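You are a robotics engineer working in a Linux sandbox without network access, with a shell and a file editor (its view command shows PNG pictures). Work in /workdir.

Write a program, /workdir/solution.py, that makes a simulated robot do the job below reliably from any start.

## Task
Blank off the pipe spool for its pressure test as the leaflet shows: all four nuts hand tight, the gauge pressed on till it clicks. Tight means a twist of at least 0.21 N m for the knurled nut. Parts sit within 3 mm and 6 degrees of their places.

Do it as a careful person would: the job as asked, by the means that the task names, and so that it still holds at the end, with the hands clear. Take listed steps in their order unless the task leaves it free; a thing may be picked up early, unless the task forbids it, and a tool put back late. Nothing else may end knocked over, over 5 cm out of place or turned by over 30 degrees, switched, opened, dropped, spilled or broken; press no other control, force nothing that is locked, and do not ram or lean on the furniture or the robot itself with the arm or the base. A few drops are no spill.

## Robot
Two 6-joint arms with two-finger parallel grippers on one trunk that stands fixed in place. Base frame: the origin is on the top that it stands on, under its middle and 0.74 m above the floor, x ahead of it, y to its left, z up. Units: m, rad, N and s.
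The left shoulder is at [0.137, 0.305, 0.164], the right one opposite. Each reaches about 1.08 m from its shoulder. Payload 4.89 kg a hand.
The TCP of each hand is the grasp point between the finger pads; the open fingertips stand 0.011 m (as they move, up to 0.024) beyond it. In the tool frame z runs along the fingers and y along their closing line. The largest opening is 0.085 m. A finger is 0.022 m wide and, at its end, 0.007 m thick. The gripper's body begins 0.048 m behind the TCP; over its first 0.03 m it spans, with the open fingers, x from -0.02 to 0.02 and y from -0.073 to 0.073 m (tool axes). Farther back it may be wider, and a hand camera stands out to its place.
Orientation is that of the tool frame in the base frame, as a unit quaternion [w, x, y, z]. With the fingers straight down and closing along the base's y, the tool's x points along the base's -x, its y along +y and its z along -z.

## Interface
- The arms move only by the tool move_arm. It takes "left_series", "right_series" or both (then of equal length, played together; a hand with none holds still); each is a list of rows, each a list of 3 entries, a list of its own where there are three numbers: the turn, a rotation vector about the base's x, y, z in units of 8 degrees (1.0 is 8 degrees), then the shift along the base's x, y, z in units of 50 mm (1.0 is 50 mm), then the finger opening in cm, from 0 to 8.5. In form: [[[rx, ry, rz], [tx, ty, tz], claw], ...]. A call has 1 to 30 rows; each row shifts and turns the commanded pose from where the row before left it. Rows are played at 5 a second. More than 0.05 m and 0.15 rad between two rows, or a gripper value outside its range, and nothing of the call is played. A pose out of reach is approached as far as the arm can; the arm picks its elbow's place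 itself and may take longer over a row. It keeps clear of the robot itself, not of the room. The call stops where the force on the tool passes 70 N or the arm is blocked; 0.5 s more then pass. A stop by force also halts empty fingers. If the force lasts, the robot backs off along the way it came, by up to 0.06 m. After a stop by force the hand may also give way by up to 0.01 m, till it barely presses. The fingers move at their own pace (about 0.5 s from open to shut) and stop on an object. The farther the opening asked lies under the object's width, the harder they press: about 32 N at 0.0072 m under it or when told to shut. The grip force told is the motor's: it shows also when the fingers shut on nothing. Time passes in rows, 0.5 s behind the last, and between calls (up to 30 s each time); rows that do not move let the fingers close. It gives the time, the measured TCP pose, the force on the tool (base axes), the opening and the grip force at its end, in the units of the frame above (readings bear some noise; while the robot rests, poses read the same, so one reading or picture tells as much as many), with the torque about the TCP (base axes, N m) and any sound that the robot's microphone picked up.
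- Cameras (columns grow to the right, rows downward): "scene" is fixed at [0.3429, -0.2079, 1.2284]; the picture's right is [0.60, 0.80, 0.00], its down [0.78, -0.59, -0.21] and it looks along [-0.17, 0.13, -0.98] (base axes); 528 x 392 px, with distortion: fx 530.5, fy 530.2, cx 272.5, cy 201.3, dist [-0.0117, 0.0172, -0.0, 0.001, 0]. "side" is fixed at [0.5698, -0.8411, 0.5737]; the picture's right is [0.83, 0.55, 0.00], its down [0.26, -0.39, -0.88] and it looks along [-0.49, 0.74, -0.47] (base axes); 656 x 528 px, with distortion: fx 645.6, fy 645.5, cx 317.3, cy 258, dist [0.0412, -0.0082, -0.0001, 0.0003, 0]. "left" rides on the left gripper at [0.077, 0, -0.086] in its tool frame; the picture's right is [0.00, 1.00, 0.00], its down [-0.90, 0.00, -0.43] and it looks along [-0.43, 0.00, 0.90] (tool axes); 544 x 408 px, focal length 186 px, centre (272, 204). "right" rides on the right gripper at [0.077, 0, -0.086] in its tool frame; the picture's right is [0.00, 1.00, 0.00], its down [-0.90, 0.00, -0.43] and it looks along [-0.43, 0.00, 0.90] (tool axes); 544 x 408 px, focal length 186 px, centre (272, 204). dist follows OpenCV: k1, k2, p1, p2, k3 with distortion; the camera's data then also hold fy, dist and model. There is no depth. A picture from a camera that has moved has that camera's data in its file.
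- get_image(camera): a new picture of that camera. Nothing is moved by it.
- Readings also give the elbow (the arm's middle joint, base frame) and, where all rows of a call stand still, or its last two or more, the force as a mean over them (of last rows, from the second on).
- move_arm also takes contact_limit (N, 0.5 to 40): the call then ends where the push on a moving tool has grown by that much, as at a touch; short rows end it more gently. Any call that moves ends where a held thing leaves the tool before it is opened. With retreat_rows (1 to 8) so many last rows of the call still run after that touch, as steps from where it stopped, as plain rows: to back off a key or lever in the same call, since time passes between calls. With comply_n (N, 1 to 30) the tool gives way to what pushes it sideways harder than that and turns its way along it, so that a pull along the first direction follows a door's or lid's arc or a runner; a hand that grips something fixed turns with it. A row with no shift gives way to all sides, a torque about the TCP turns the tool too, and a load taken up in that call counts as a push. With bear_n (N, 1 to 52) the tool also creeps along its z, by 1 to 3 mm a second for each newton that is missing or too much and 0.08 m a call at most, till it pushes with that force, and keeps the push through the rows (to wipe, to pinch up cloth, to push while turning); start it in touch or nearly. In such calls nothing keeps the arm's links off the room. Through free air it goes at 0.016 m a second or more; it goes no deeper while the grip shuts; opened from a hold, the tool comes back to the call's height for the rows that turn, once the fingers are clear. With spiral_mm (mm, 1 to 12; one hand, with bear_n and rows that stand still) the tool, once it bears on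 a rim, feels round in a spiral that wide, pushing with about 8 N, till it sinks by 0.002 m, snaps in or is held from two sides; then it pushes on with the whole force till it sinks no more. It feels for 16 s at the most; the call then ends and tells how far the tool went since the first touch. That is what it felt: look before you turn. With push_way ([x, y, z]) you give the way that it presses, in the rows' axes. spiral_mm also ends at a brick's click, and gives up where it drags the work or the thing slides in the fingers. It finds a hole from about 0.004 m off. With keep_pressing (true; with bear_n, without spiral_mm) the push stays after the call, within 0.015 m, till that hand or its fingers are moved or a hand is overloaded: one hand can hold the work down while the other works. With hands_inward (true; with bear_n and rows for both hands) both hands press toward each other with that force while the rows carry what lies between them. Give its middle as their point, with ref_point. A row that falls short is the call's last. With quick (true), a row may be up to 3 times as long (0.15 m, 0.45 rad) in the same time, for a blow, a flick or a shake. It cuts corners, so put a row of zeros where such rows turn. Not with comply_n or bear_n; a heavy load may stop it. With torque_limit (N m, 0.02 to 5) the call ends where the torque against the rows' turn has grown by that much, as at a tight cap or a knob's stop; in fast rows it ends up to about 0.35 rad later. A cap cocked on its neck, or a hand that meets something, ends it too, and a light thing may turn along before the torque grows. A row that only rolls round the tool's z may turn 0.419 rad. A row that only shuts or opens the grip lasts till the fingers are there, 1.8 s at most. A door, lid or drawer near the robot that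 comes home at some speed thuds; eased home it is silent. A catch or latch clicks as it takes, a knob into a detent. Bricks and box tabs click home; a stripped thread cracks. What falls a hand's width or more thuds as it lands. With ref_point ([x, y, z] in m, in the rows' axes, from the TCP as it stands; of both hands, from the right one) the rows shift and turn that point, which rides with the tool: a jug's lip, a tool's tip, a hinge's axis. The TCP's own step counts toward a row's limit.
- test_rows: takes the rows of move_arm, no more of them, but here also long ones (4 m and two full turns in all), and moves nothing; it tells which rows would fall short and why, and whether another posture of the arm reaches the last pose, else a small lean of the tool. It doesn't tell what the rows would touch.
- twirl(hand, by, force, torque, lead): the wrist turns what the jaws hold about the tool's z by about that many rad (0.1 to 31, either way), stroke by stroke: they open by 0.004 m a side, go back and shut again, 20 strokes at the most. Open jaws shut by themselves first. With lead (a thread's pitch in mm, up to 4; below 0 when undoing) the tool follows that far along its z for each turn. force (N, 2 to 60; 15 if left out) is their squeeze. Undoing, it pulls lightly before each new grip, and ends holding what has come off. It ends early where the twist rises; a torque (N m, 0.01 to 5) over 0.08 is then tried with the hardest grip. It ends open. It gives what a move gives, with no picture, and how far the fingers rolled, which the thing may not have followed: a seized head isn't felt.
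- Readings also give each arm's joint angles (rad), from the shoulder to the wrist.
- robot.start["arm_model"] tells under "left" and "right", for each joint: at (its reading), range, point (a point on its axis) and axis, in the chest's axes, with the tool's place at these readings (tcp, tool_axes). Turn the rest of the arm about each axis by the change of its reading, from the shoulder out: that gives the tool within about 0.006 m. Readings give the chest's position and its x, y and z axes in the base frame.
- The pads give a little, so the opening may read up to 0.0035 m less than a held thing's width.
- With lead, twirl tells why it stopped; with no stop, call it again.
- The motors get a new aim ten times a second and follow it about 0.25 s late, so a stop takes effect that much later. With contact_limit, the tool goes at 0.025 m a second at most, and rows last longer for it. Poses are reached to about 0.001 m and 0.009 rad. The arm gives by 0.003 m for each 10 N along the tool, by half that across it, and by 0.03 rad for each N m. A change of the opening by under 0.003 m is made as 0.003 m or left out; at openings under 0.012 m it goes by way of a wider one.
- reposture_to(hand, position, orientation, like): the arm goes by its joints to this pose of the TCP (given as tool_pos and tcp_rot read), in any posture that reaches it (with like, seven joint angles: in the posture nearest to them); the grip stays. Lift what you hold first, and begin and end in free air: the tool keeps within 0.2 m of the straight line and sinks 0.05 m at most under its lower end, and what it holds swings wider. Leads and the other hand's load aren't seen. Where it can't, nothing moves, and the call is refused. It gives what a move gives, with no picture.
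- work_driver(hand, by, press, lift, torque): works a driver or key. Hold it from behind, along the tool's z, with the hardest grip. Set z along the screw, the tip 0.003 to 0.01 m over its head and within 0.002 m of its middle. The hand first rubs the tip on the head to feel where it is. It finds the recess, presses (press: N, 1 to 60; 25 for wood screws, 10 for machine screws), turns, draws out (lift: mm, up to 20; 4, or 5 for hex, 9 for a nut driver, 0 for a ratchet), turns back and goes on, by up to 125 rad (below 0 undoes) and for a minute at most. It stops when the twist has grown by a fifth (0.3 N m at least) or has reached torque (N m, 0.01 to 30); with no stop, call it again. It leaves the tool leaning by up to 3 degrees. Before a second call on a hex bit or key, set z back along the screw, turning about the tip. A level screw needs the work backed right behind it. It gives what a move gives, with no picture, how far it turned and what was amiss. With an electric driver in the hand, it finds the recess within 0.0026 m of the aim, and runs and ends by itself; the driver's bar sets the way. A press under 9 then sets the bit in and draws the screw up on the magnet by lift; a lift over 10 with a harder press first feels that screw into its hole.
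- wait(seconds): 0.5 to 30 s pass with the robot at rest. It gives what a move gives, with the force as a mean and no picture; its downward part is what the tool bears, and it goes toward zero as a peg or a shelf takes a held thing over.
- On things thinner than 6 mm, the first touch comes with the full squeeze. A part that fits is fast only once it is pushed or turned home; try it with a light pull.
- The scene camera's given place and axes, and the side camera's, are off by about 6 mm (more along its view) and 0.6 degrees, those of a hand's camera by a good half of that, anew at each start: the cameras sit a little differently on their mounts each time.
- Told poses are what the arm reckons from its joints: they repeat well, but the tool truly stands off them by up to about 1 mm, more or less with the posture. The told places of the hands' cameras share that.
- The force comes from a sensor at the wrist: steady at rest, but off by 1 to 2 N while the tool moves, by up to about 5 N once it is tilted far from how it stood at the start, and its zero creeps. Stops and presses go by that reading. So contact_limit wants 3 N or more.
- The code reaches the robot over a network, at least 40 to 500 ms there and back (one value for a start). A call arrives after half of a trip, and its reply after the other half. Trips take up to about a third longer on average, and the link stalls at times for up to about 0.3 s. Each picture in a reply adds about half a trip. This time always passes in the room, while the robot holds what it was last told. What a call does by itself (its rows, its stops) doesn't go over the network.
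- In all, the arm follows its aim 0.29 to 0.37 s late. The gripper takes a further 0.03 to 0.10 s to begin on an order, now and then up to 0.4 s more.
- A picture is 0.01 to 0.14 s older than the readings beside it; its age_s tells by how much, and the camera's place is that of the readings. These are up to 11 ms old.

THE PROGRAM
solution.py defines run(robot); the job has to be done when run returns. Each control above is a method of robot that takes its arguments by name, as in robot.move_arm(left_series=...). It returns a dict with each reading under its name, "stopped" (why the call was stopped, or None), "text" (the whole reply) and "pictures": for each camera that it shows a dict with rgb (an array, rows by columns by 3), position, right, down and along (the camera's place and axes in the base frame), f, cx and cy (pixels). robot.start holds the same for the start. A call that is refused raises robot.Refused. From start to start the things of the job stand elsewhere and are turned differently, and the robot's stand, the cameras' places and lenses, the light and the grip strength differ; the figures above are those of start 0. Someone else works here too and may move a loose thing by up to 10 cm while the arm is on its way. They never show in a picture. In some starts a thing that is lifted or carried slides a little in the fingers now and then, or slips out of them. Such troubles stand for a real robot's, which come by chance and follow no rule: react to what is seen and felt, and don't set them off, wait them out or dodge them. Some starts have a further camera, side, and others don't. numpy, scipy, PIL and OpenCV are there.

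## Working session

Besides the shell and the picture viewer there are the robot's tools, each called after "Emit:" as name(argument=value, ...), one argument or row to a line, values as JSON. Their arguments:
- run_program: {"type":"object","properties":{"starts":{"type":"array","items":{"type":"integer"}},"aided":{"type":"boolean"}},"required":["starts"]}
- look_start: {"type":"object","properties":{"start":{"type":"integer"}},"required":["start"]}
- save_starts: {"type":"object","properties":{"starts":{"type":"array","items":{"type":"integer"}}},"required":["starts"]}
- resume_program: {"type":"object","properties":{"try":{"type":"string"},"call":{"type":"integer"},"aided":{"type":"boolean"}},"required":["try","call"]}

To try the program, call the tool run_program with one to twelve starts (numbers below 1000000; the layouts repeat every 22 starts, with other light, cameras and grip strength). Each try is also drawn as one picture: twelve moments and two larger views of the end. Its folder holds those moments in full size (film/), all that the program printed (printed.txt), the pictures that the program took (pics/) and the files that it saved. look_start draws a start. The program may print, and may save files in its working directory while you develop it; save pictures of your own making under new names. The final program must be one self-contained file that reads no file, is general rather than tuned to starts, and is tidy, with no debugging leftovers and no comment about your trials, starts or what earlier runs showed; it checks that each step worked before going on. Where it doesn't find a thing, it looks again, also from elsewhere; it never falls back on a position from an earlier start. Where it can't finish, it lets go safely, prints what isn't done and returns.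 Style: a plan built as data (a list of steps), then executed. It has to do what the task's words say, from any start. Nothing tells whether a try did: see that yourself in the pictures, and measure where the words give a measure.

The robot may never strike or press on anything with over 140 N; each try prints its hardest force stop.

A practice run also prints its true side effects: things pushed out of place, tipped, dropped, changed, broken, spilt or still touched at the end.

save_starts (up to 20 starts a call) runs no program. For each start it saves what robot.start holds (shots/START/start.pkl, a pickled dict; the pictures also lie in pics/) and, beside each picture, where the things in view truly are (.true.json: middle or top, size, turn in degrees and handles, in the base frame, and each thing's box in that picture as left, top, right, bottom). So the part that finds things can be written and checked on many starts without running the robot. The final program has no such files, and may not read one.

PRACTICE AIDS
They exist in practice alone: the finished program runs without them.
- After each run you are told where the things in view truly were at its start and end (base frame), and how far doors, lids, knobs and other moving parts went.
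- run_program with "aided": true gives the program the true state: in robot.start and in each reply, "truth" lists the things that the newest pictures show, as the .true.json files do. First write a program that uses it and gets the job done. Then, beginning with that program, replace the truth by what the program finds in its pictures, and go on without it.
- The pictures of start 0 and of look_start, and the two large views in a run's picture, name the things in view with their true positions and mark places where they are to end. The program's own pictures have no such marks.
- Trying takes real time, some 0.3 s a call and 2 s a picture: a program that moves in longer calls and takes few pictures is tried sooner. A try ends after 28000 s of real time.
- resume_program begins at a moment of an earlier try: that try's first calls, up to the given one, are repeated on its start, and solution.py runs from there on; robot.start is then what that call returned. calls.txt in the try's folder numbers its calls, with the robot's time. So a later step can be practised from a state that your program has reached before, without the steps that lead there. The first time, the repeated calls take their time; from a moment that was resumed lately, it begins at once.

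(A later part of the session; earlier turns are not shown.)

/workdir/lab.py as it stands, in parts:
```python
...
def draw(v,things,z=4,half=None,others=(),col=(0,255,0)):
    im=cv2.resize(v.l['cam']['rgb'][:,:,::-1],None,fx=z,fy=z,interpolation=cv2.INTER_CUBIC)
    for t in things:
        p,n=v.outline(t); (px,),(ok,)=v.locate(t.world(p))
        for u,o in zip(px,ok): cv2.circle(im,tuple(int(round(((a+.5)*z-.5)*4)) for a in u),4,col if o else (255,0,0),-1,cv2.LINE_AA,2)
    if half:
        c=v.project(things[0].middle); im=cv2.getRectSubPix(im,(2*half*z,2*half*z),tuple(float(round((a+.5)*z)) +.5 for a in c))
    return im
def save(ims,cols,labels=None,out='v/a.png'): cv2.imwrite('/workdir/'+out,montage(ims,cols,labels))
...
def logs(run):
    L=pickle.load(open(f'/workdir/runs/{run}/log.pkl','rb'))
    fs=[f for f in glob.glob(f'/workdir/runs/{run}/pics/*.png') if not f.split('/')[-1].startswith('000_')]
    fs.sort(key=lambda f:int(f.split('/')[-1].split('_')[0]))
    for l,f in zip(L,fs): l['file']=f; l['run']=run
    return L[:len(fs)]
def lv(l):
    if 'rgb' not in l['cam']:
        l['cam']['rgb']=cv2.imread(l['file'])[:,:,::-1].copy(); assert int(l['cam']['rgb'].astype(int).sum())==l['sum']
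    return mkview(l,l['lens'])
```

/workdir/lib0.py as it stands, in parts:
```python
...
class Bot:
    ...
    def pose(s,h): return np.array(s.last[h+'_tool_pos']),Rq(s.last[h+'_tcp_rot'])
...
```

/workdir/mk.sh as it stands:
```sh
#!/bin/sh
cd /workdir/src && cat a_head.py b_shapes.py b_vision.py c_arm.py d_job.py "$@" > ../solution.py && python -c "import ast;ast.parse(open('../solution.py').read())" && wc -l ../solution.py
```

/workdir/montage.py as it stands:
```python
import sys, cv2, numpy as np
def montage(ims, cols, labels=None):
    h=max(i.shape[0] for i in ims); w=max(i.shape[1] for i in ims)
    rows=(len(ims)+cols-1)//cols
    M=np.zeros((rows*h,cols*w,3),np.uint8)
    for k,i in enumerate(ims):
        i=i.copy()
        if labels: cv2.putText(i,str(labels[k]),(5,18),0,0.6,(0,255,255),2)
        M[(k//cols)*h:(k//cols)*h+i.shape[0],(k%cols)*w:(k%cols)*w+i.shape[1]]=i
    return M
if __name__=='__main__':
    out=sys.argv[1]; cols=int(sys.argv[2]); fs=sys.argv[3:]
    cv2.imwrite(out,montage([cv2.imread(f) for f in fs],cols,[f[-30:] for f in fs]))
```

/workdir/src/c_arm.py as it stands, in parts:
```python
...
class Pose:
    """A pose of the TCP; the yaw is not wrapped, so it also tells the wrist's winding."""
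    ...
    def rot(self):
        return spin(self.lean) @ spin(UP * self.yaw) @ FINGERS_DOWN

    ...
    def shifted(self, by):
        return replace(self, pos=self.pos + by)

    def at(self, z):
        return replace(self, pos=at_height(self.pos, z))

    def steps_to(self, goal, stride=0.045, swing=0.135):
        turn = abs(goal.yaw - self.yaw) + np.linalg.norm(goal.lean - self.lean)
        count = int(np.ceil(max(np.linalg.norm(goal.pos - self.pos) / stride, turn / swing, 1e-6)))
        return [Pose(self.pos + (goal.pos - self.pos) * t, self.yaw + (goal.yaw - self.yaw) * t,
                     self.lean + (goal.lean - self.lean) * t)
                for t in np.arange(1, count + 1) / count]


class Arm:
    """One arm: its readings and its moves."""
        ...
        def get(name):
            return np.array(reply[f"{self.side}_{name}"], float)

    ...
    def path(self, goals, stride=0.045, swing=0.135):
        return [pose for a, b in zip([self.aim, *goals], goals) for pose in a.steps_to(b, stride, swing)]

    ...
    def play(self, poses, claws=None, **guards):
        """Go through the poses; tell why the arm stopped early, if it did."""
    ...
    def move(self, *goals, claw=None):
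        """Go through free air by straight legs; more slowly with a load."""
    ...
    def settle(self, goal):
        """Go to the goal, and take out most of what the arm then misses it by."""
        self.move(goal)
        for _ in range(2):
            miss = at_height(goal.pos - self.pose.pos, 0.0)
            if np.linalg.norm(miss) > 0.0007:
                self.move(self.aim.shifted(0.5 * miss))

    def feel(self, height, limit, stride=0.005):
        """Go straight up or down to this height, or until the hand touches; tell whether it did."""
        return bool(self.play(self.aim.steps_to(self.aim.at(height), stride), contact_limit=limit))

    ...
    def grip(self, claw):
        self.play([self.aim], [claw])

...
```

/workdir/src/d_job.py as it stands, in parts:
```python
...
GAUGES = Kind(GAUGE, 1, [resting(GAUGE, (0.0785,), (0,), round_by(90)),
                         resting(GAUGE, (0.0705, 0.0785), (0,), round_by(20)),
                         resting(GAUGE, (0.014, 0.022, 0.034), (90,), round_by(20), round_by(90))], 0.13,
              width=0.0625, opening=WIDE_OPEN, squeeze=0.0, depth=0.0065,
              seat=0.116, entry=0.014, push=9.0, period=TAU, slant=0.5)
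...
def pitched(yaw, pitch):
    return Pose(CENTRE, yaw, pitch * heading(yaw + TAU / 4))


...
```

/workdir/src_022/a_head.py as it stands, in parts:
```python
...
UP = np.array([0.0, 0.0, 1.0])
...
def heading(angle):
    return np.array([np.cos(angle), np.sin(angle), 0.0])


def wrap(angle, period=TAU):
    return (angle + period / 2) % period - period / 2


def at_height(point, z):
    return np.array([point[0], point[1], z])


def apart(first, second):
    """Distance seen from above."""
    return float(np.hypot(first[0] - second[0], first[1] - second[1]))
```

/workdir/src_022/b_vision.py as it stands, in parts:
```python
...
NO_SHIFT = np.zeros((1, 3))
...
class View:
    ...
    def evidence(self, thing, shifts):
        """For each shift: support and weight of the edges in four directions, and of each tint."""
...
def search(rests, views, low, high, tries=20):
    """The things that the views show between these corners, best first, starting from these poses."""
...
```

View /workdir/v/a.png

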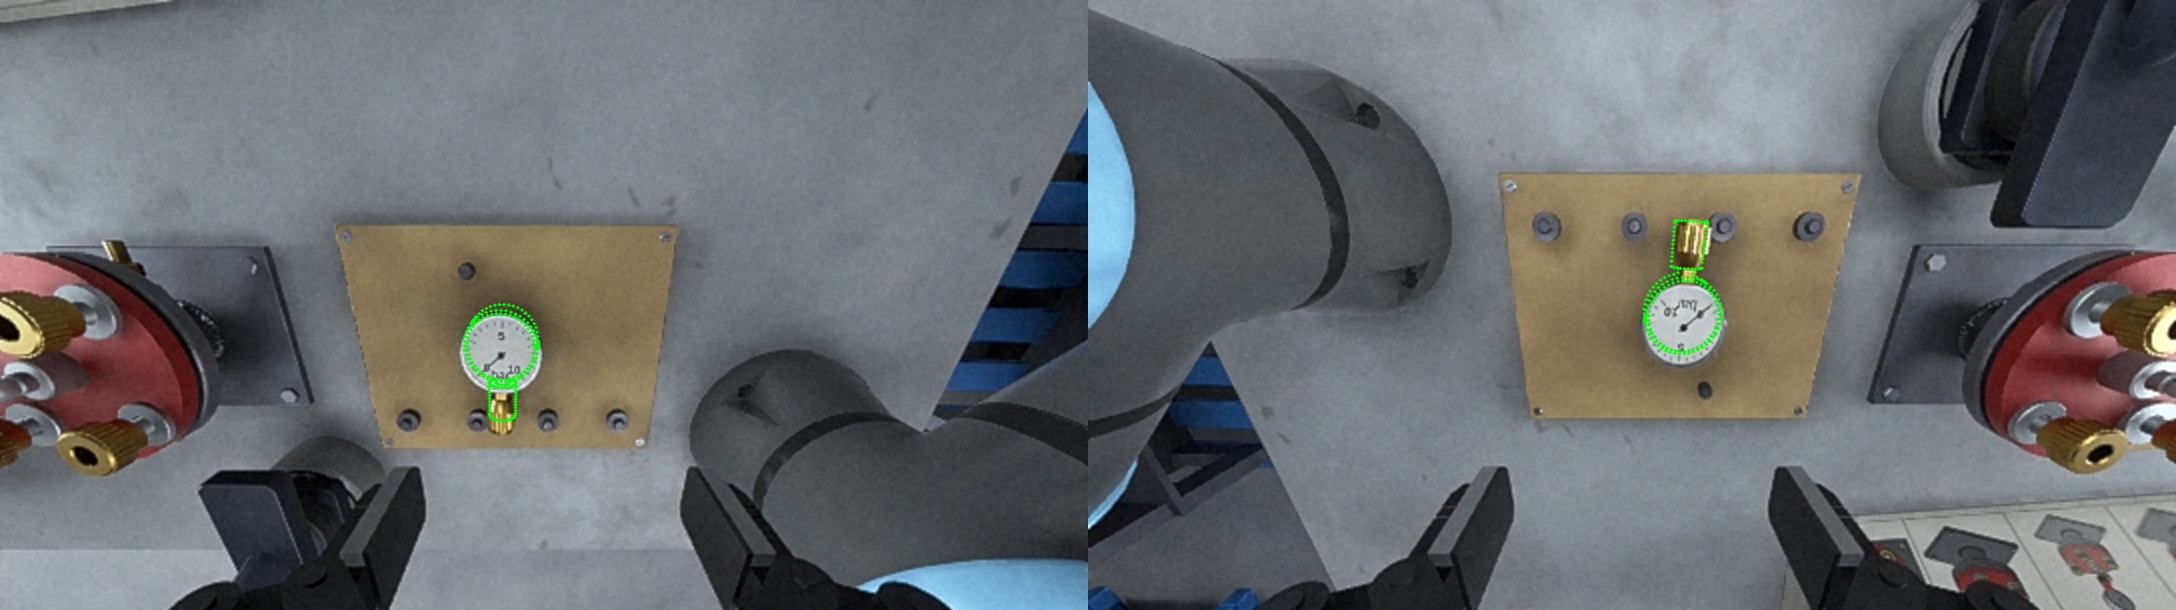

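```bash
cd /workdir && cat > t.py <<'EOF'
from lab import *
L=logs('027_start20'); ims=[]
V=[lv(L[i]) for i in (105,106)]
h=np.array([.039,.039,0])
for c in (np.array([.13,-.173,0]),np.array([-.0744,-.055,0])):
    t0=time.time()
    R=search(GAUGES.rests[2],V,c-h,c+h,20); print(time.time()-t0,[(t.middle*1000,np.degrees(t.tilt),t.score) for t in R])
    for v in V:
        e,iv,co,ba=v.evidence(R[0],NO_SHIFT); print((e/(iv+.05))[0],iv[0],((co+.5)/(ba+1))[0])
        ims.append(draw(v,R[:1],4,50))
save(ims,4)
EOF
python t.py
```

```text
3.5656256675720215 [(array([ 139.8 , -174.11,   22.05]), np.float64(89.99999999999999), 0.19962642831558908)]
[0.3  0.3  0.23 0.24] [1.09 1.02 0.91 0.98] [0.87 0.37 0.99]
[0.39 0.3  0.22 0.31] [1.02 1.   0.98 1.  ] [0.85 0.79 0.99]
3.5580101013183594 [(array([-99.32, -43.69,  34.  ]), np.float64(89.99999999999999), 0.2363307683689396), (array([-57.42, -62.8 ,  34.  ]), np.float64(89.99999999999999), 0.12502045993194472)]
[0.75 0.75 0.55 0.57] [0.99 0.98 0.19 0.19] [0.97 0.5  0.86]
[0. 0. 0. 0.] [0. 0. 0. 0.] [0.5 0.5 0.5]
```

View /workdir/v/a.png

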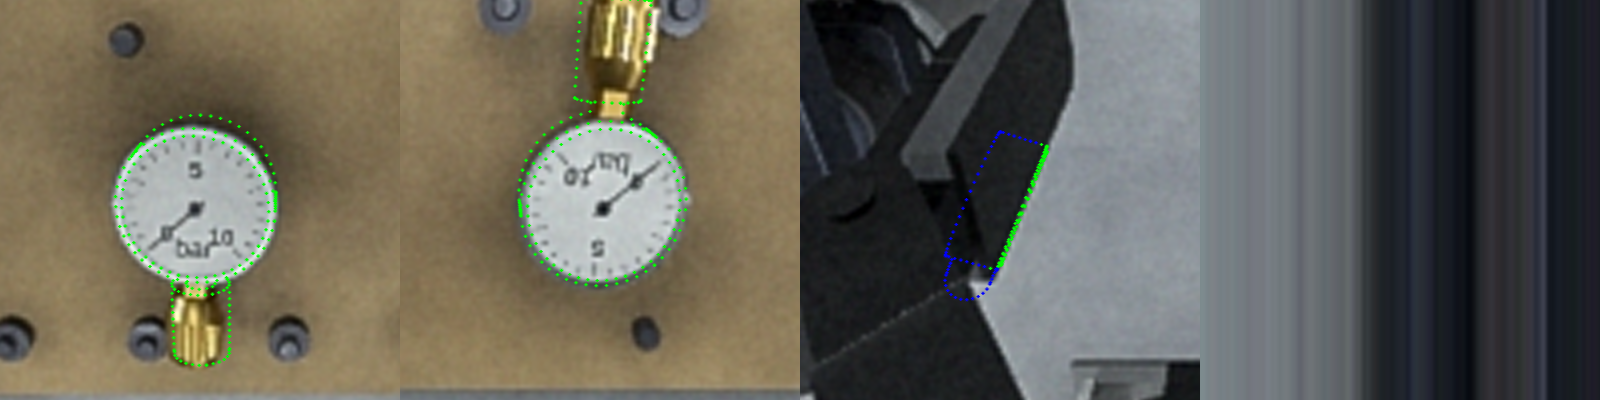

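```bash
cd /workdir && f(){ grep -vE "scan|grip 0.0[3-9]|get clear|shows" | sed 's/Trouble//; s/the commanded pose is now the measured one//; s/put_on//' | cut -c1-165; }; sed -n '/lay the gasket/,/put the cover/p' runs/027_start4/say.txt | f | head -40; echo; sed -n '/lay the gasket/,/put the cover/p' runs/027_start10/say.txt | f | head -60
```

```text
  55/  43 lay the gasket on
 100/  93   close gasket(0.0892 -0.2928 0.0177 t0 y2 s0.51) err [ 0.2  0.2 -0.3] true tilt 0 yaw 93.0
 107/  97   feel 0.0382 False [ 0.0879 -0.2596  0.0381] y-3.12 l-0 [ 0.  -0.4  0. ]
 109/  98   grip 0.015 0.0208
 115/ 104     heard: thud
 118/ 105   grip 0.015 0.0152
 118/ 105   INJECTED DROP at [ 0.0999 -0.1938  0.1739] y-3.12 l-0
 118/ 105 !! ('injected drop') @ ['', 'fetch', 'pick', 'pick', 'lift', 'fall'] [ 0.0999 -0.1938  0.1739] y-3.12 l-0
 121/ 107 lay the gasket on
 180/ 198   close gasket(0.0990 -0.2130 0.0111 t12 y128 s0.46) err [0.  0.  0.1] true tilt 13 yaw 89.0
 193/ 204   feel 0.0312 True [ 0.0701 -0.2303  0.0404] y-0.91 l-12 [0.  0.6 1.4]
 193/ 204 !! ('the hand met something on its way down to the gasket') @ ['', 'fetch', 'pick', 'pick'] [ 0.0701 -0.2303  0.0404] y-0.91 l-12
 195/ 206 lay the gasket on
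 255/ 268   close gasket(0.0987 -0.2131 0.0111 t12 y128 s0.51) err [-0.3 -0.1  0.1] true tilt 13 yaw 89.0
 262/ 271   feel 0.0315 False [ 0.1261 -0.1935  0.0312] y-0.91 l5 [-0.4 -0.3 -0.1]
 264/ 273   grip 0.015 0.0201
 274/ 285   feel 0.0034 True [ 0.2361 -0.2508  0.0264] y-2.50 l17 [ 1.  -0.2  0.8]
 296/ 307   close gasket(0.2152 -0.2238 0.0014 t0 y2 s0.44) err [ 0.2  0.2 -0.6] true tilt 0 yaw 8.0
 305/ 312   feel 0.0205 True [ 0.1816 -0.2238  0.0233] y1.56 l-0 [0.1 0.4 1.7]
 306/ 313   grip 0.015 0.0205
 308/ 315 !! ('the left arm was held up: stopped in row 4 (left hand): the held thing left the tool; ') @ ['', 'fetch', 'pick', 'pick', 'lift', 'lift', 'move'] [ 0.1
 311/ 317 lay the gasket on
 362/ 371   close gasket(0.2123 -0.2251 0.0015 t0 y2 s0.45) err [ 0.3  0.9 -0.5] true tilt 0 yaw 8.0
 370/ 376   feel 0.0205 True [ 0.2121 -0.1918  0.0233] y0.00 l-0 [-0.1  0.1  0.4]
 372/ 377   grip 0.015 0.0205
 374/ 380 !! ('the left arm was held up: stopped in row 7 (left hand): the held thing left the tool; ') @ ['', 'fetch', 'pick', 'pick', 'lift', 'lift', 'move'] [ 0.2
 376/ 382 lay the gasket on
 431/ 445   close gasket(0.2200 -0.2336 0.0015 t0 y3 s0.44) err [-0.   0.4 -0.5] true tilt 0 yaw -1.0
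 439/ 450   feel 0.0205 True [ 0.2198 -0.2002  0.0233] y0.00 l0 [-0.3  0.5  1.4]
 441/ 453   grip 0.015 0.0208
 447/ 461   held #42 [ -0.3 -33.2  22.7] tw -0 s0.40 err [ 0.2 -0.7  0.9] true tilt 0 yaw -1.0
 454/ 468   feel 0.1007 True [ 0.1501 -0.0469  0.105 ] y0.00 l0 [-0.1 -0.4  1. ]
 459/ 472 put the cover on

  49/  40 lay the gasket on
  92/ 106   close gasket(0.2143 0.2851 0.0178 t0 y-0 s0.49) err [-0.7  0.1 -0.2] true tilt 0 yaw -89.0
 100/ 110   feel 0.0383 False [0.2149 0.2517 0.0384] y0.00 l0 [-0.1  0.2  0.3]
 101/ 111   grip 0.015 0.0208
 110/ 117   grip 0.015 0.0148
 110/ 117   INJECTED DROP at [0.1768 0.1531 0.1735] y0.00 l-0
 110/ 117 !! ('injected drop') @ ['', 'fetch', 'pick', 'pick', 'lift', 'fall'] [0.1768 0.1531 0.1735] y0.00 l-0
 112/ 119 lay the gasket on
 172/ 220   close gasket(0.1758 0.1782 0.0108 t12 y91 s0.44) err [-0.2  0.2  1.8] true tilt 9 yaw -82.0
 178/ 223   feel 0.0309 False [0.1425 0.1822 0.0306] y1.59 l12 [-0.3 -0.3  0.8]
 180/ 224   grip 0.015 0.0204
 186/ 230   held #18 [  9.8 -34.   23.5] tw 22 s0.27 err [ 0.6  1.6 -1.3] true tilt 22 yaw -98.0
 186/ 230 !! ('the gasket does not go on') @ ['', 'seat'] [0.1158 0.0809 0.1503] y1.56 l-0
 192/ 235   feel 0.0104 True [ 0.2268 -0.0173  0.0529] y1.50 l-21 [1.6 0.2 2.3]
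 195/ 237 lay the gasket on
 223/ 260   close gasket(0.2600 -0.0226 0.0015 t0 y-0 s0.42) err [ 0.   0.4 -0.5] true tilt 0 yaw -101.0
 230/ 265   feel 0.0205 True [ 0.2265 -0.0217  0.0235] y1.56 l0 [0.6 0.2 1.3]
 231/ 266   grip 0.015 0.02
 233/ 268 !! ('the right arm was held up: stopped in row 4 (right hand): the held thing left the tool; ') @ ['', 'fetch', 'pick', 'pick', 'lift', 'lift', 'move'] [ 0
 235/ 270 lay the gasket on
 288/ 339   close gasket(0.2583 -0.0219 0.0016 t0 y-0 s0.40) err [-0.7  0.1 -0.4] true tilt 0 yaw -100.0
 296/ 344   feel 0.0205 True [ 0.2583 -0.0545  0.0232] y0.00 l0 [-0.5 -0.2  1.9]
 298/ 346   grip 0.015 0.0204
 300/ 349     heard: thud
 300/ 349 !! ('the right arm was held up: stopped in row 7 (right hand): the held thing left the tool; ') @ ['', 'fetch', 'pick', 'pick', 'lift', 'lift', 'move'] [ 0
 303/ 350 lay the gasket on
 350/ 403   close gasket(0.2710 0.0948 0.0016 t0 y-0 s0.39) err [-0.  -0.2 -0.4] true tilt 180 yaw 90.0
 357/ 408   feel 0.0205 True [0.2658 0.0621 0.0233] y2.99 l-0 [ 0.2 -0.2  1.9]
 359/ 409   grip 0.015 0.0204
 361/ 411 !! ('the right arm was held up: stopped in row 5 (right hand): the held thing left the tool; ') @ ['', 'fetch', 'pick', 'pick', 'lift', 'lift', 'move'] [0.
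 363/ 413 lay the gasket on
 413/ 472   close gasket(0.2699 0.1029 0.0015 t0 y-0 s0.38) err [-0.1 -0.1 -0.5] true tilt 180 yaw 92.0
 420/ 476   feel 0.0205 True [0.2661 0.1367 0.0233] y3.25 l0 [-0.1 -0.6  1.4]
 421/ 478   grip 0.015 0.02
 423/ 481 !! ('the right arm was held up: stopped in row 7 (right hand): the held thing left the tool; ') @ ['', 'fetch', 'pick', 'pick', 'lift', 'lift', 'move'] [0.
 426/ 483 lay the gasket on
 473/ 534   close gasket(0.2804 0.1197 0.0015 t0 y-0 s0.39) err [-0.6 -0.3 -0.5] true tilt 180 yaw 74.0
 481/ 539   feel 0.0205 True [0.2806 0.1529 0.0233] y0.00 l-0 [0.5 0.1 1.6]
 482/ 540   grip 0.015 0.0208
 488/ 547   held #52 [ -0.4 -33.3  22.8] tw -0 s0.31 err [ 0.5 -1.3 -0.3] true tilt 180 yaw 74.0
 494/ 553   feel 0.1008 True [0.1494 0.1132 0.1052] y0.00 l-0 [0.  0.  1.4]
 498/ 557 put the cover on
```

```bash
cd /workdir && cat > t.py <<'EOF'
from lab import *
L=logs('027_start1'); ims=[]
for i in (26,27,28,29):
    v=lv(L[i]); ims.append(cv2.resize(L[i]['cam']['rgb'][:,:,::-1],None,fx=1.5,fy=1.5))
save(ims,2)
EOF
python t.py; awk '$2>=318 && $2<=324' runs/027_start1/calls.txt | head -30
```

```text
161 318.1 s move_arm
162 320.9 s move_arm
163 321.2 s get_image
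164 323.7 s test_rows
165 324.0 s test_rows
```

View /workdir/v/a.png

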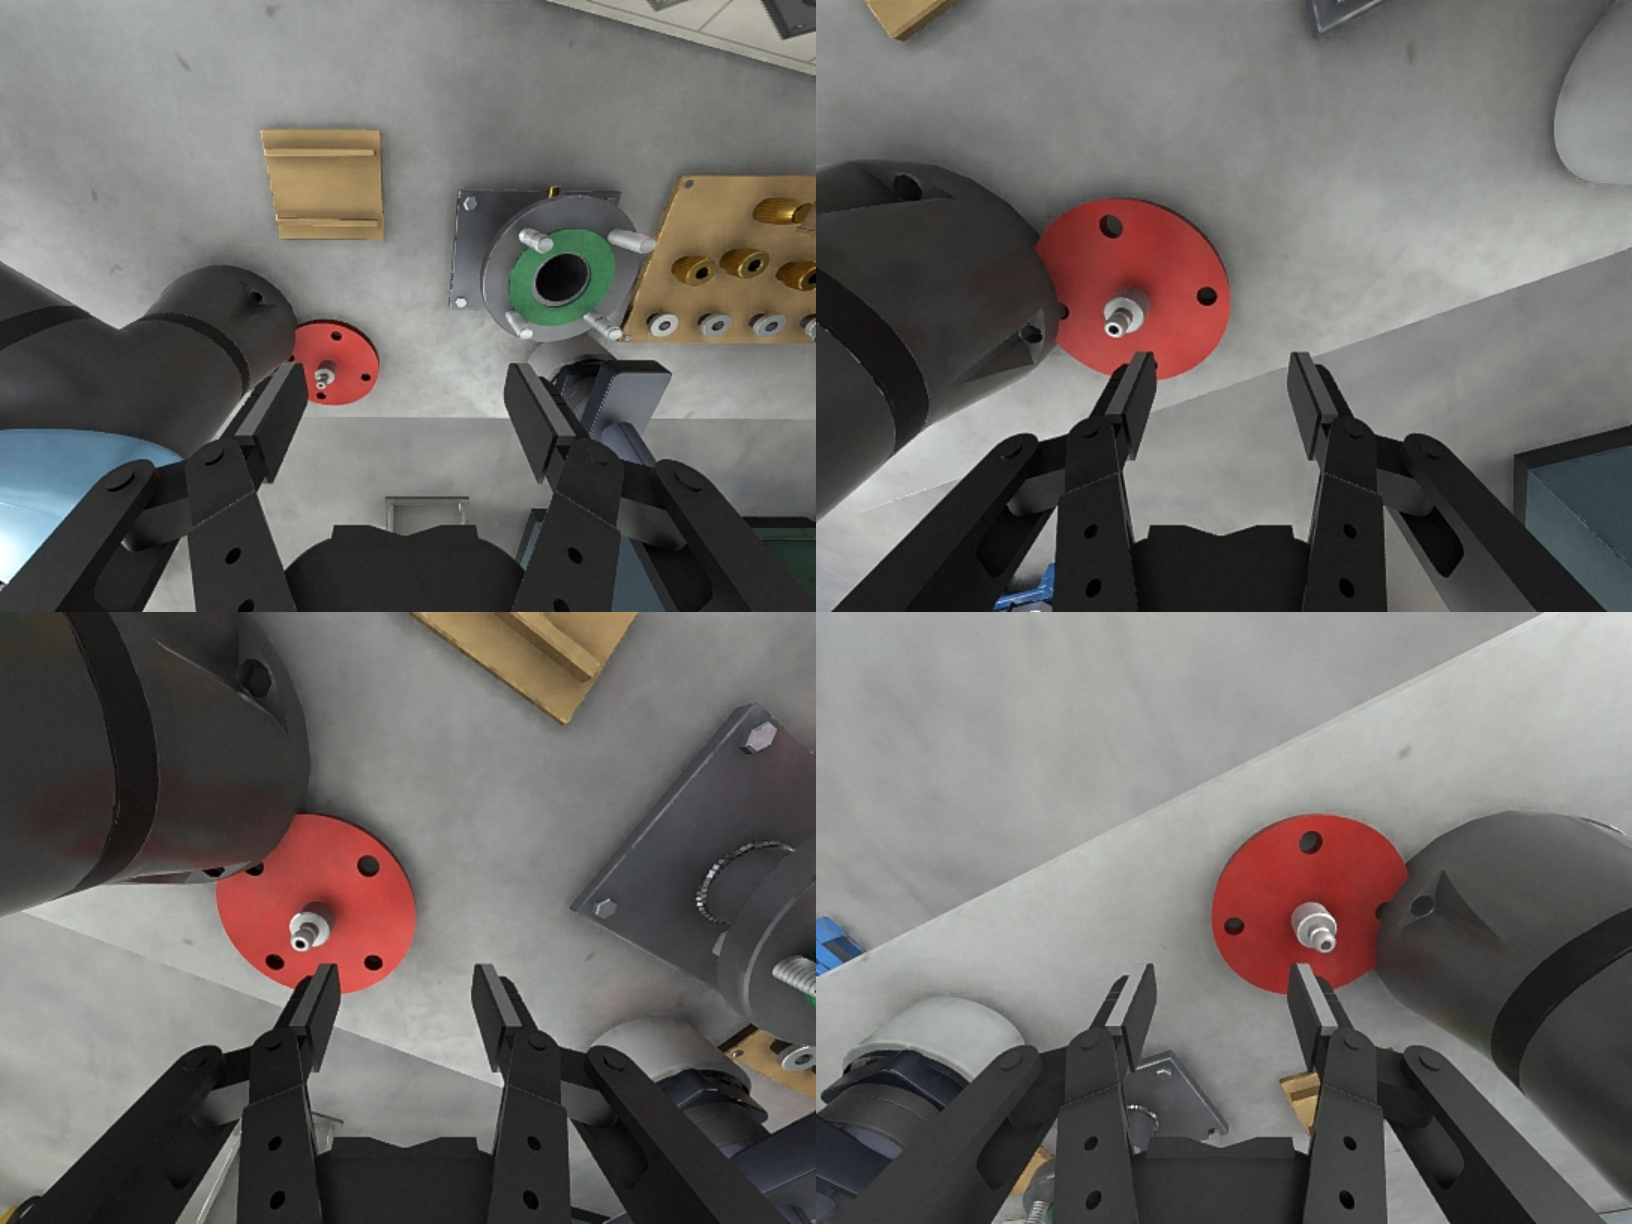

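```bash
cd /workdir && awk '$2>=294 && $2<=306' runs/027_start4/calls.txt | grep -v test_rows; cat > src/x_t1.py <<'EOF'

def run(robot):
    a=Arm(robot,'left'); a.claw=a.gap
    def truth():
        r=robot.get_image(camera=a.side)
        t=[t for t in r['truth'] if 'gasket' in t['name']][0]
        return np.array(t['centre']),t['tilt']
    site=np.array([0.2,-0.2,0])
    V=[(0.015,0,0.03),(0.015,0.003,0.03),(0.0,0.0,0.03),(0.0,0.003,0.03),(0.018,0.001,0.03),(0.015,0,0.008)]
    for rep in range(4):
      for sq,press,stride in V:
        a.move(a.aim.at(0.1),claw=0.034); c,t=truth()
        if t%180>3: print('tilted',t); return
        yaw=1.56
        p=Pose(at_height(c,0.0),yaw); p=p.shifted(p.rot@(0,-0.0335*(1 if rep%2 else -1),0))
        a.move(p.at(0.1)); a.settle(p.at(0.035)); a.feel(0.015,5.0); z0=a.pose.pos[2]
        if press: a.play([a.aim.shifted(-press*UP)])
        a.grip(sq); f=a.force[2]; z=a.pose.pos[2]; g=a.gap
        s=a.play(a.path([a.aim.at(0.03)],0.004)+a.aim.at(0.03).steps_to(a.aim.at(0.12),stride))
        c2,t2=truth()
        print(sq,press,stride,'z %.4f %.4f f %.0f gap %.4f'%(z0,z,f,g),'LOST' if s or a.gap<0.017 and sq<0.017 else 'ok',round(c2[2]-a.pose.pos[2],4),t2,flush=True)
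        if c2[2]>0.02:
            a.move(a.aim.shifted(at_height(site-c2,0))); a.move(a.aim.at(0.045)); a.feel(0.015,4.0); a.grip(0.034)
        else: a.grip(0.034)
EOF
./mk.sh x_t1.py
```

```text
157 294.6 s move_arm
158 295.7 s move_arm
159 295.9 s get_image
161 300.6 s move_arm
162 301.8 s move_arm
163 304.6 s move_arm
1484 ../solution.py
```

Emit:
resume_program(
  try="027_start4",
  call=162,
  aided=true,
)

```text
start 4: the program crashed; ended at 334 s after 28 calls; force stops 1, the hardest at 70 N; side effects: none; picture: runs/028_start4/film.png
truly, at the start (base frame, m): fibre gasket middle [0.089, -0.293, 0.018], turned 93.0 degrees; test cover middle [0.238, -0.358, 0.023], turned 82.0 degrees; thick washer middle [0.227, 0.087, 0.021], turned 90.0 degrees; thick washer middle [0.227, 0.149, 0.021], turned 90.0 degrees; thick washer middle [0.197, 0.208, 0.011], turned 98.0 degrees; thick washer middle [0.227, 0.273, 0.021], turned 90.0 degrees; knurled nut middle [0.165, 0.101, 0.02], turned 94.0 degrees; knurled nut middle [0.159, 0.15, 0.02], turned 83.0 degrees; knurled nut middle [0.107, 0.237, 0.02], turned 93.0 degrees; knurled nut middle [0.18, 0.269, 0.02], turned 87.0 degrees; pressure gauge middle [0.101, 0.15, 0.059], turned 90.0 degrees
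truly, at the end (base frame, m): fibre gasket middle [0.182, -0.219, 0.002], turned -29.0 degrees; test cover middle [0.238, -0.358, 0.023], turned 82.0 degrees; thick washer middle [0.227, 0.087, 0.021], turned 90.0 degrees; thick washer middle [0.227, 0.149, 0.021], turned 90.0 degrees; thick washer middle [0.197, 0.208, 0.011], turned 98.0 degrees; thick washer middle [0.227, 0.273, 0.021], turned 90.0 degrees; knurled nut middle [0.165, 0.101, 0.02], turned 94.0 degrees; knurled nut middle [0.159, 0.15, 0.02], turned 83.0 degrees; knurled nut middle [0.107, 0.237, 0.02], turned 93.0 degrees; knurled nut middle [0.18, 0.269, 0.02], turned 87.0 degrees; pressure gauge middle [0.101, 0.15, 0.059], turned 90.0 degrees; leaflet middle [-0.178, -0.061, 0.133], turned 83.0 degrees
0.015 0 0.03 z 0.0232 0.0242 f 3 gap 0.0205 LOST -0.0253 0
0.015 0.003 0.03 z 0.0233 0.0242 f 10 gap 0.0201 LOST -0.0797 0
0.0 0.0 0.03 z 0.0231 0.0243 f 3 gap 0.0205 ok -0.0234 1
Traceback (most recent call last):
  File "solution.py", line 1483, in run
    a.move(a.aim.shifted(at_height(site-c2,0))); a.move(a.aim.at(0.045)); a.feel(0.015,4.0); a.grip(0.034)
    ~~~~~~^^^^^^^^^^^^^^^^^^^^^^^^^^^^^^^^^^^^^
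  File "solution.py", line 755, in move
    raise Trouble(f"the {self.side} arm was held up: {stop or 'it fell short'}")
<run_path>.Trouble: the left arm was held up: stopped in row 1 (left hand): the held thing left the tool; the commanded pose is now the measured one
```

```bash
cd /workdir && tail -32 runs/028_start4/calls.txt; ls runs/028_start4 runs/028_start4/film
```

```text
159 295.9 s get_image
160 297.9 s test_rows
161 300.6 s move_arm
162 301.8 s move_arm
163 302.9 s move_arm
164 303.1 s get_image
165 304.3 s move_arm
166 305.6 s move_arm
167 307.4 s move_arm
168 308.8 s move_arm
169 310.2 s move_arm
170 310.4 s get_image
171 311.9 s move_arm
172 313.2 s move_arm
173 313.4 s get_image
174 314.6 s move_arm
175 315.9 s move_arm
176 317.7 s move_arm
177 318.8 s move_arm
178 320.3 s move_arm
179 322.1 s move_arm
180 322.3 s get_image
181 323.7 s move_arm
182 324.8 s move_arm
183 325.1 s get_image
184 326.3 s move_arm
185 327.6 s move_arm
186 329.3 s move_arm
187 330.8 s move_arm
188 332.7 s move_arm
189 333.0 s get_image
190 334.2 s move_arm
runs/028_start4:
calls.txt
film
film.png
pics
printed.txt
solution.py

runs/028_start4/film:
00_0s.png
01_25s.png
02_43s.png
03_56s.png
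04_86s.png
05_107s.png
06_130s.png
07_173s.png
08_209s.png
09_248s.png
10_295s.png
11_334s.png
```

```bash
cd /workdir && cat > src/x_t1.py <<'EOF'

_read=Arm.read
def read(s,r):
    _read(s,r)
    if r.get('stopped') and 'touch' not in r['stopped'] and 'left the tool' not in r['stopped']: print('   STOP',r['stopped'][:150],s.pose.pos)
Arm.read=read
def run(robot):
    a=Arm(robot,'left'); a.claw=a.gap
    def truth():
        r=robot.get_image(camera=a.side)
        t=[t for t in r['truth'] if 'gasket' in t['name']][0]
        return np.array(t['centre']),t['tilt'],t
    site=np.array([0.2,-0.2,0]); print(truth()[2])
    V=[(0.017,0,0),(0.013,0.0,0),(0.0,0.0,0),(0.0,0.006,0),(0.015,0.006,0),(0.015,0,0.15),(0.015,0,-0.15)]
    for rep in range(3):
      for sq,press,pitch in V:
        a.move(a.aim.at(0.1),claw=0.034); c,t,_=truth()
        if t%180>3 or apart(c,site)>0.1: print('tilted',t,c); return
        p=pitched(1.56,pitch).shifted(at_height(c,0.0)); p=p.shifted(at_height(p.rot@(0,-0.0335*(1 if rep%2 else -1),-0.023),0))
        a.move(p.at(0.1)); a.settle(p.at(0.035)); a.feel(0.015,5.0); z0=a.pose.pos[2]
        if press: a.play([a.aim.shifted(-press*UP)])
        a.grip(sq); f=a.force[2]; z=a.pose.pos[2]; g=a.gap
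        s=a.play(a.path([a.aim.at(0.03)],0.004)+a.aim.at(0.03).steps_to(a.aim.at(0.06),0.03))
        s=s or a.play(a.path([a.aim.shifted(np.array([0,0.06,0])),a.aim.shifted(np.array([0.0,0,0]))],0.03))
        c2,t2,_=truth()
        print(sq,press,pitch,'z %.4f %.4f f %.0f gap %.4f'%(z0,z,f,g),'LOST' if s or c2[2]<0.02 else 'ok',round(c2[2]-a.pose.pos[2],4),t2,flush=True)
        if c2[2]>0.02:
            a.play(a.path([a.aim.shifted(at_height(site-c2,0))],0.01)); a.move(a.aim.at(0.045)); a.feel(0.015,4.0); a.grip(0.034)
        else: a.grip(0.034)
EOF
./mk.sh x_t1.py
```

```text
1489 ../solution.py
```

Emit:
resume_program(
  try="027_start4",
  call=162,
  aided=true,
)

```text
start 4: the program ran to its end; ended at 326 s after 22 calls; force stops 0; side effects: none; picture: runs/029_start4/film.png
truly, at the start (base frame, m): fibre gasket middle [0.089, -0.293, 0.018], turned 93.0 degrees; test cover middle [0.238, -0.358, 0.023], turned 82.0 degrees; thick washer middle [0.227, 0.087, 0.021], turned 90.0 degrees; thick washer middle [0.227, 0.149, 0.021], turned 90.0 degrees; thick washer middle [0.197, 0.208, 0.011], turned 98.0 degrees; thick washer middle [0.227, 0.273, 0.021], turned 90.0 degrees; knurled nut middle [0.165, 0.101, 0.02], turned 94.0 degrees; knurled nut middle [0.159, 0.15, 0.02], turned 83.0 degrees; knurled nut middle [0.107, 0.237, 0.02], turned 93.0 degrees; knurled nut middle [0.18, 0.269, 0.02], turned 87.0 degrees; pressure gauge middle [0.101, 0.15, 0.059], turned 90.0 degrees
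truly, at the end (base frame, m): fibre gasket middle [0.213, -0.194, 0.007], turned 11.0 degrees; test cover middle [0.238, -0.358, 0.023], turned 82.0 degrees; thick washer middle [0.227, 0.087, 0.021], turned 90.0 degrees; thick washer middle [0.227, 0.149, 0.021], turned 90.0 degrees; thick washer middle [0.197, 0.208, 0.011], turned 98.0 degrees; thick washer middle [0.227, 0.273, 0.021], turned 90.0 degrees; knurled nut middle [0.165, 0.101, 0.02], turned 94.0 degrees; knurled nut middle [0.159, 0.15, 0.02], turned 83.0 degrees; knurled nut middle [0.107, 0.237, 0.02], turned 93.0 degrees; knurled nut middle [0.18, 0.269, 0.02], turned 87.0 degrees; pressure gauge middle [0.101, 0.15, 0.059], turned 90.0 degrees; leaflet middle [-0.178, -0.061, 0.133], turned 83.0 degrees
{'name': 'fibre gasket', 'centre': [0.215, -0.224, 0.002], 'size': [0.086, 0.086, 0.003], 'yaw': 8.0, 'tilt': 0, 'foot_top_z': [0.0, 0.003]}
   STOP stopped in row 5 (left hand): the force on the tool changed by as much as was asked; the commanded pose now lies on the row's line, as far along as th [ 0.1814 -0.2238  0.0232]
0.017 0 0 z 0.0232 0.0243 f 3 gap 0.0205 LOST -0.0585 0
   STOP stopped in row 5 (left hand): the force on the tool changed by as much as was asked; the commanded pose now lies on the row's line, as far along as th [ 0.1833 -0.2215  0.0234]
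0.013 0.0 0 z 0.0234 0.0243 f 3 gap 0.0205 LOST -0.0533 8
tilted 8 [ 0.213 -0.194  0.007]
```

```bash
cd /workdir && for s in 3 21 1 6 11; do sed -n '/INJECTED/,/put the cover/p' runs/027_start$s/say.txt | grep -E "close gasket|feel|held #|grip 0.015" | head -6 | cut -c1-140; echo; done
```

```text
 160/ 180   close gasket(0.0831 -0.2875 0.0178 t0 y-0 s0.52) err [-0.9 -0.5 -0.2] true tilt 0 yaw 89.0
 169/ 186   feel 0.0383 False [ 0.1165 -0.2876  0.0384] y-1.56 l-0 [ 0.4 -1.   0.2]
 171/ 187   grip 0.015 0.0207
 176/ 193   held #18 [ -0.1 -33.1  20.6] tw -0 s0.44 err [-0.7  0.3  0.4] true tilt 0 yaw 90.0
 182/ 200   feel 0.0986 True [ 0.1827 -0.0799  0.1049] y-1.56 l-0 [-0.2  0.5  2.2]
 443/ 464   feel 0.0398 False [0.2274 0.2107 0.0397] y2.21 l-0 [ 0.  -0.1 -0.4]

 182/ 190   close gasket(0.1789 0.2365 0.0125 t14 y-0 s0.45) err [-0.1  0.5  0.5] true tilt 14 yaw -86.0
 189/ 194   feel 0.033 False [0.1457 0.2419 0.0333] y1.41 l-0 [0.7 0.3 0.5]
 191/ 195   grip 0.015 0.0207
 197/ 203   held #18 [ -0.6 -33.   20.7] tw -14 s0.38 err [0.5 0.2 0.9] true tilt 1 yaw -67.0
 203/ 208   feel 0.0982 True [0.1162 0.0818 0.1072] y1.69 l14 [0.2 0.  1.4]
 444/ 431   feel 0.02 True [ 0.1046 -0.0364  0.0371] y-3.12 l0 [-1.4 -1.9  0.1]

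 178/ 191   close gasket(0.2150 0.2893 0.0176 t0 y-0 s0.54) err [ 0.   0.3 -0.4] true tilt 0 yaw -90.0
 186/ 195   feel 0.0381 False [0.1811 0.2905 0.0383] y1.56 l0 [ 0.1 -0.6  0.6]
 187/ 196   grip 0.015 0.0207
 194/ 203   held #18 [  0.1 -33.1  20.4] tw -0 s0.27 err [ 0.9 -0.4  0.1] true tilt 0 yaw -88.0
 198/ 206   feel 0.0984 True [0.1165 0.0817 0.1345] y1.56 l0 [-0.2 -0.5  0. ]

 164/ 180   close gasket(0.0872 -0.2553 0.0188 t0 y-44 s0.52) err [ 0.2 -0.3  0.8] true tilt 0 yaw 90.0
 171/ 184   feel 0.0393 False [ 0.0864 -0.2226  0.0394] y-3.13 l-0 [-0.2  0.5 -0.2]
 173/ 185   grip 0.015 0.0209
 178/ 192   held #18 [-0.1 33.4 20.9] tw 0 s0.49 err [ 0.5 -0.5  1.4] true tilt 0 yaw 91.0
 184/ 198   feel 0.0989 True [ 0.15   -0.0474  0.1051] y-3.12 l0 [0.  0.3 0.4]
 749/ 746   feel 0.0258 False [-0.0174  0.3062  0.0259] y1.40 l-30 [-0.4 -0.6  0.9]

 155/ 169   close gasket(0.2167 0.2859 0.0179 t0 y-0 s0.55) err [-0.3 -0.1 -0.1] true tilt 0 yaw -84.0
 162/ 173   feel 0.0384 False [0.183  0.2862 0.0378] y1.56 l0 [-0.1  0.3  0.8]
 163/ 174   grip 0.015 0.0204
 169/ 183   held #18 [ -0.2 -33.2  19.9] tw -0 s0.47 err [-0.3 -0.5  0.3] true tilt 0 yaw -173.0
 175/ 188   feel 0.0979 True [0.1498 0.1134 0.105 ] y0.00 l0 [-0.5 -0.3  1.2]
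 640/ 674   feel 0.0399 False [ 0.128  -0.0744  0.04  ] y-3.12 l-0 [ 0.2 -0.6  0.3]
```

```bash
cd /workdir && cat > src/x_t1.py <<'EOF'

def run(robot):
    a=Arm(robot,'left'); a.claw=a.gap
    def truth():
        r=robot.get_image(camera=a.side)
        t=[t for t in r['truth'] if 'gasket' in t['name']][0]
        return np.array(t['centre']),t['tilt'],t['yaw']
    site=np.array([0.2,-0.2,0]); rng=np.random.default_rng(1)
    V=[(0.015,0,0),(0.019,0,0),(0.015,0.2,0),(0.015,-0.2,0),(0.015,0,0.06),(0.015,0,-0.06)]
    R={}
    for rep in range(7):
      for sq,pitch,roll in V:
        a.move(a.aim.at(0.06),claw=0.034); c,t,gy=truth()
        if t%180>3 or apart(c,site)>0.1: print('tilted',t,c); break
        yaw=1.56+rng.uniform(-.3,.3); side=1 if c[0]>0.215 else -1
        p=pitched(yaw,pitch); p.lean=p.lean+roll*side*heading(yaw)
        p=p.shifted(at_height(c,0.0)); p=p.shifted(at_height(p.rot@(0,0.0335*side,-0.023),0))
        a.move(p.at(0.06)); a.settle(p.at(0.035)); a.feel(0.015,5.0); z0=a.pose.pos[2]
        a.grip(sq); g=a.gap
        s=a.play(a.path([a.aim.shifted(0.008*UP)],0.004)+[a.aim.shifted(0.008*UP+0.006*heading(k*2.)) for k in range(18)])
        c2,t2,_=truth(); ok=not s and c2[2]>0.005
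        R.setdefault((sq,pitch,roll),[]).append('%s(%.0f,t%.0f)'%('OK' if ok else '--',wrap(gy-np.degrees(yaw),15),t2))
        if not s: a.feel(0.015,4.0)
        a.grip(0.034)
    for k,v in R.items(): print(k,*v)
EOF
./mk.sh x_t1.py
```

```text
1485 ../solution.py
```

Emit:
resume_program(
  try="027_start4",
  call=162,
  aided=true,
)

```text
start 4: the program ran to its end; ended at 899 s after 414 calls; force stops 2, the hardest at 70 N; side effects: none; picture: runs/030_start4/film.png
truly, at the start (base frame, m): fibre gasket middle [0.089, -0.293, 0.018], turned 93.0 degrees; test cover middle [0.238, -0.358, 0.023], turned 82.0 degrees; thick washer middle [0.227, 0.087, 0.021], turned 90.0 degrees; thick washer middle [0.227, 0.149, 0.021], turned 90.0 degrees; thick washer middle [0.197, 0.208, 0.011], turned 98.0 degrees; thick washer middle [0.227, 0.273, 0.021], turned 90.0 degrees; knurled nut middle [0.165, 0.101, 0.02], turned 94.0 degrees; knurled nut middle [0.159, 0.15, 0.02], turned 83.0 degrees; knurled nut middle [0.107, 0.237, 0.02], turned 93.0 degrees; knurled nut middle [0.18, 0.269, 0.02], turned 87.0 degrees; pressure gauge middle [0.101, 0.15, 0.059], turned 90.0 degrees
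truly, at the end (base frame, m): fibre gasket middle [0.175, -0.212, 0.002], turned 25.0 degrees; test cover middle [0.238, -0.358, 0.023], turned 82.0 degrees; thick washer middle [0.227, 0.087, 0.021], turned 90.0 degrees; thick washer middle [0.227, 0.149, 0.021], turned 90.0 degrees; thick washer middle [0.197, 0.208, 0.011], turned 98.0 degrees; thick washer middle [0.227, 0.273, 0.021], turned 90.0 degrees; knurled nut middle [0.165, 0.101, 0.02], turned 94.0 degrees; knurled nut middle [0.159, 0.15, 0.02], turned 83.0 degrees; knurled nut middle [0.107, 0.237, 0.02], turned 93.0 degrees; knurled nut middle [0.18, 0.269, 0.02], turned 87.0 degrees; pressure gauge middle [0.101, 0.15, 0.059], turned 90.0 degrees; leaflet middle [-0.178, -0.061, 0.133], turned 83.0 degrees
(0.015, 0, 0) --(-7,t0) --(-6,t0) OK(1,t0) OK(5,t0) --(-6,t0) OK(1,t0) --(-2,t0)
(0.019, 0, 0) --(-6,t0) --(-4,t0) OK(1,t2) OK(4,t2) --(-2,t0) --(1,t0) OK(-2,t0)
(0.015, 0.2, 0) OK(4,t0) OK(5,t0) OK(2,t7) OK(2,t3) --(0,t0) --(-6,t0) --(-4,t0)
(0.015, -0.2, 0) OK(-1,t3) OK(-5,t0) OK(-6,t0) OK(3,t4) --(6,t4) --(0,t0) --(-3,t0)
(0.015, 0, 0.06) --(-4,t0) --(-0,t0) --(5,t0) --(-6,t0) --(-3,t0) --(7,t0) --(4,t0)
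(0.015, 0, -0.06) --(-7,t0) --(-6,t0) --(-3,t0) --(-7,t0) --(0,t0) --(-3,t0) --(-2,t0)
```

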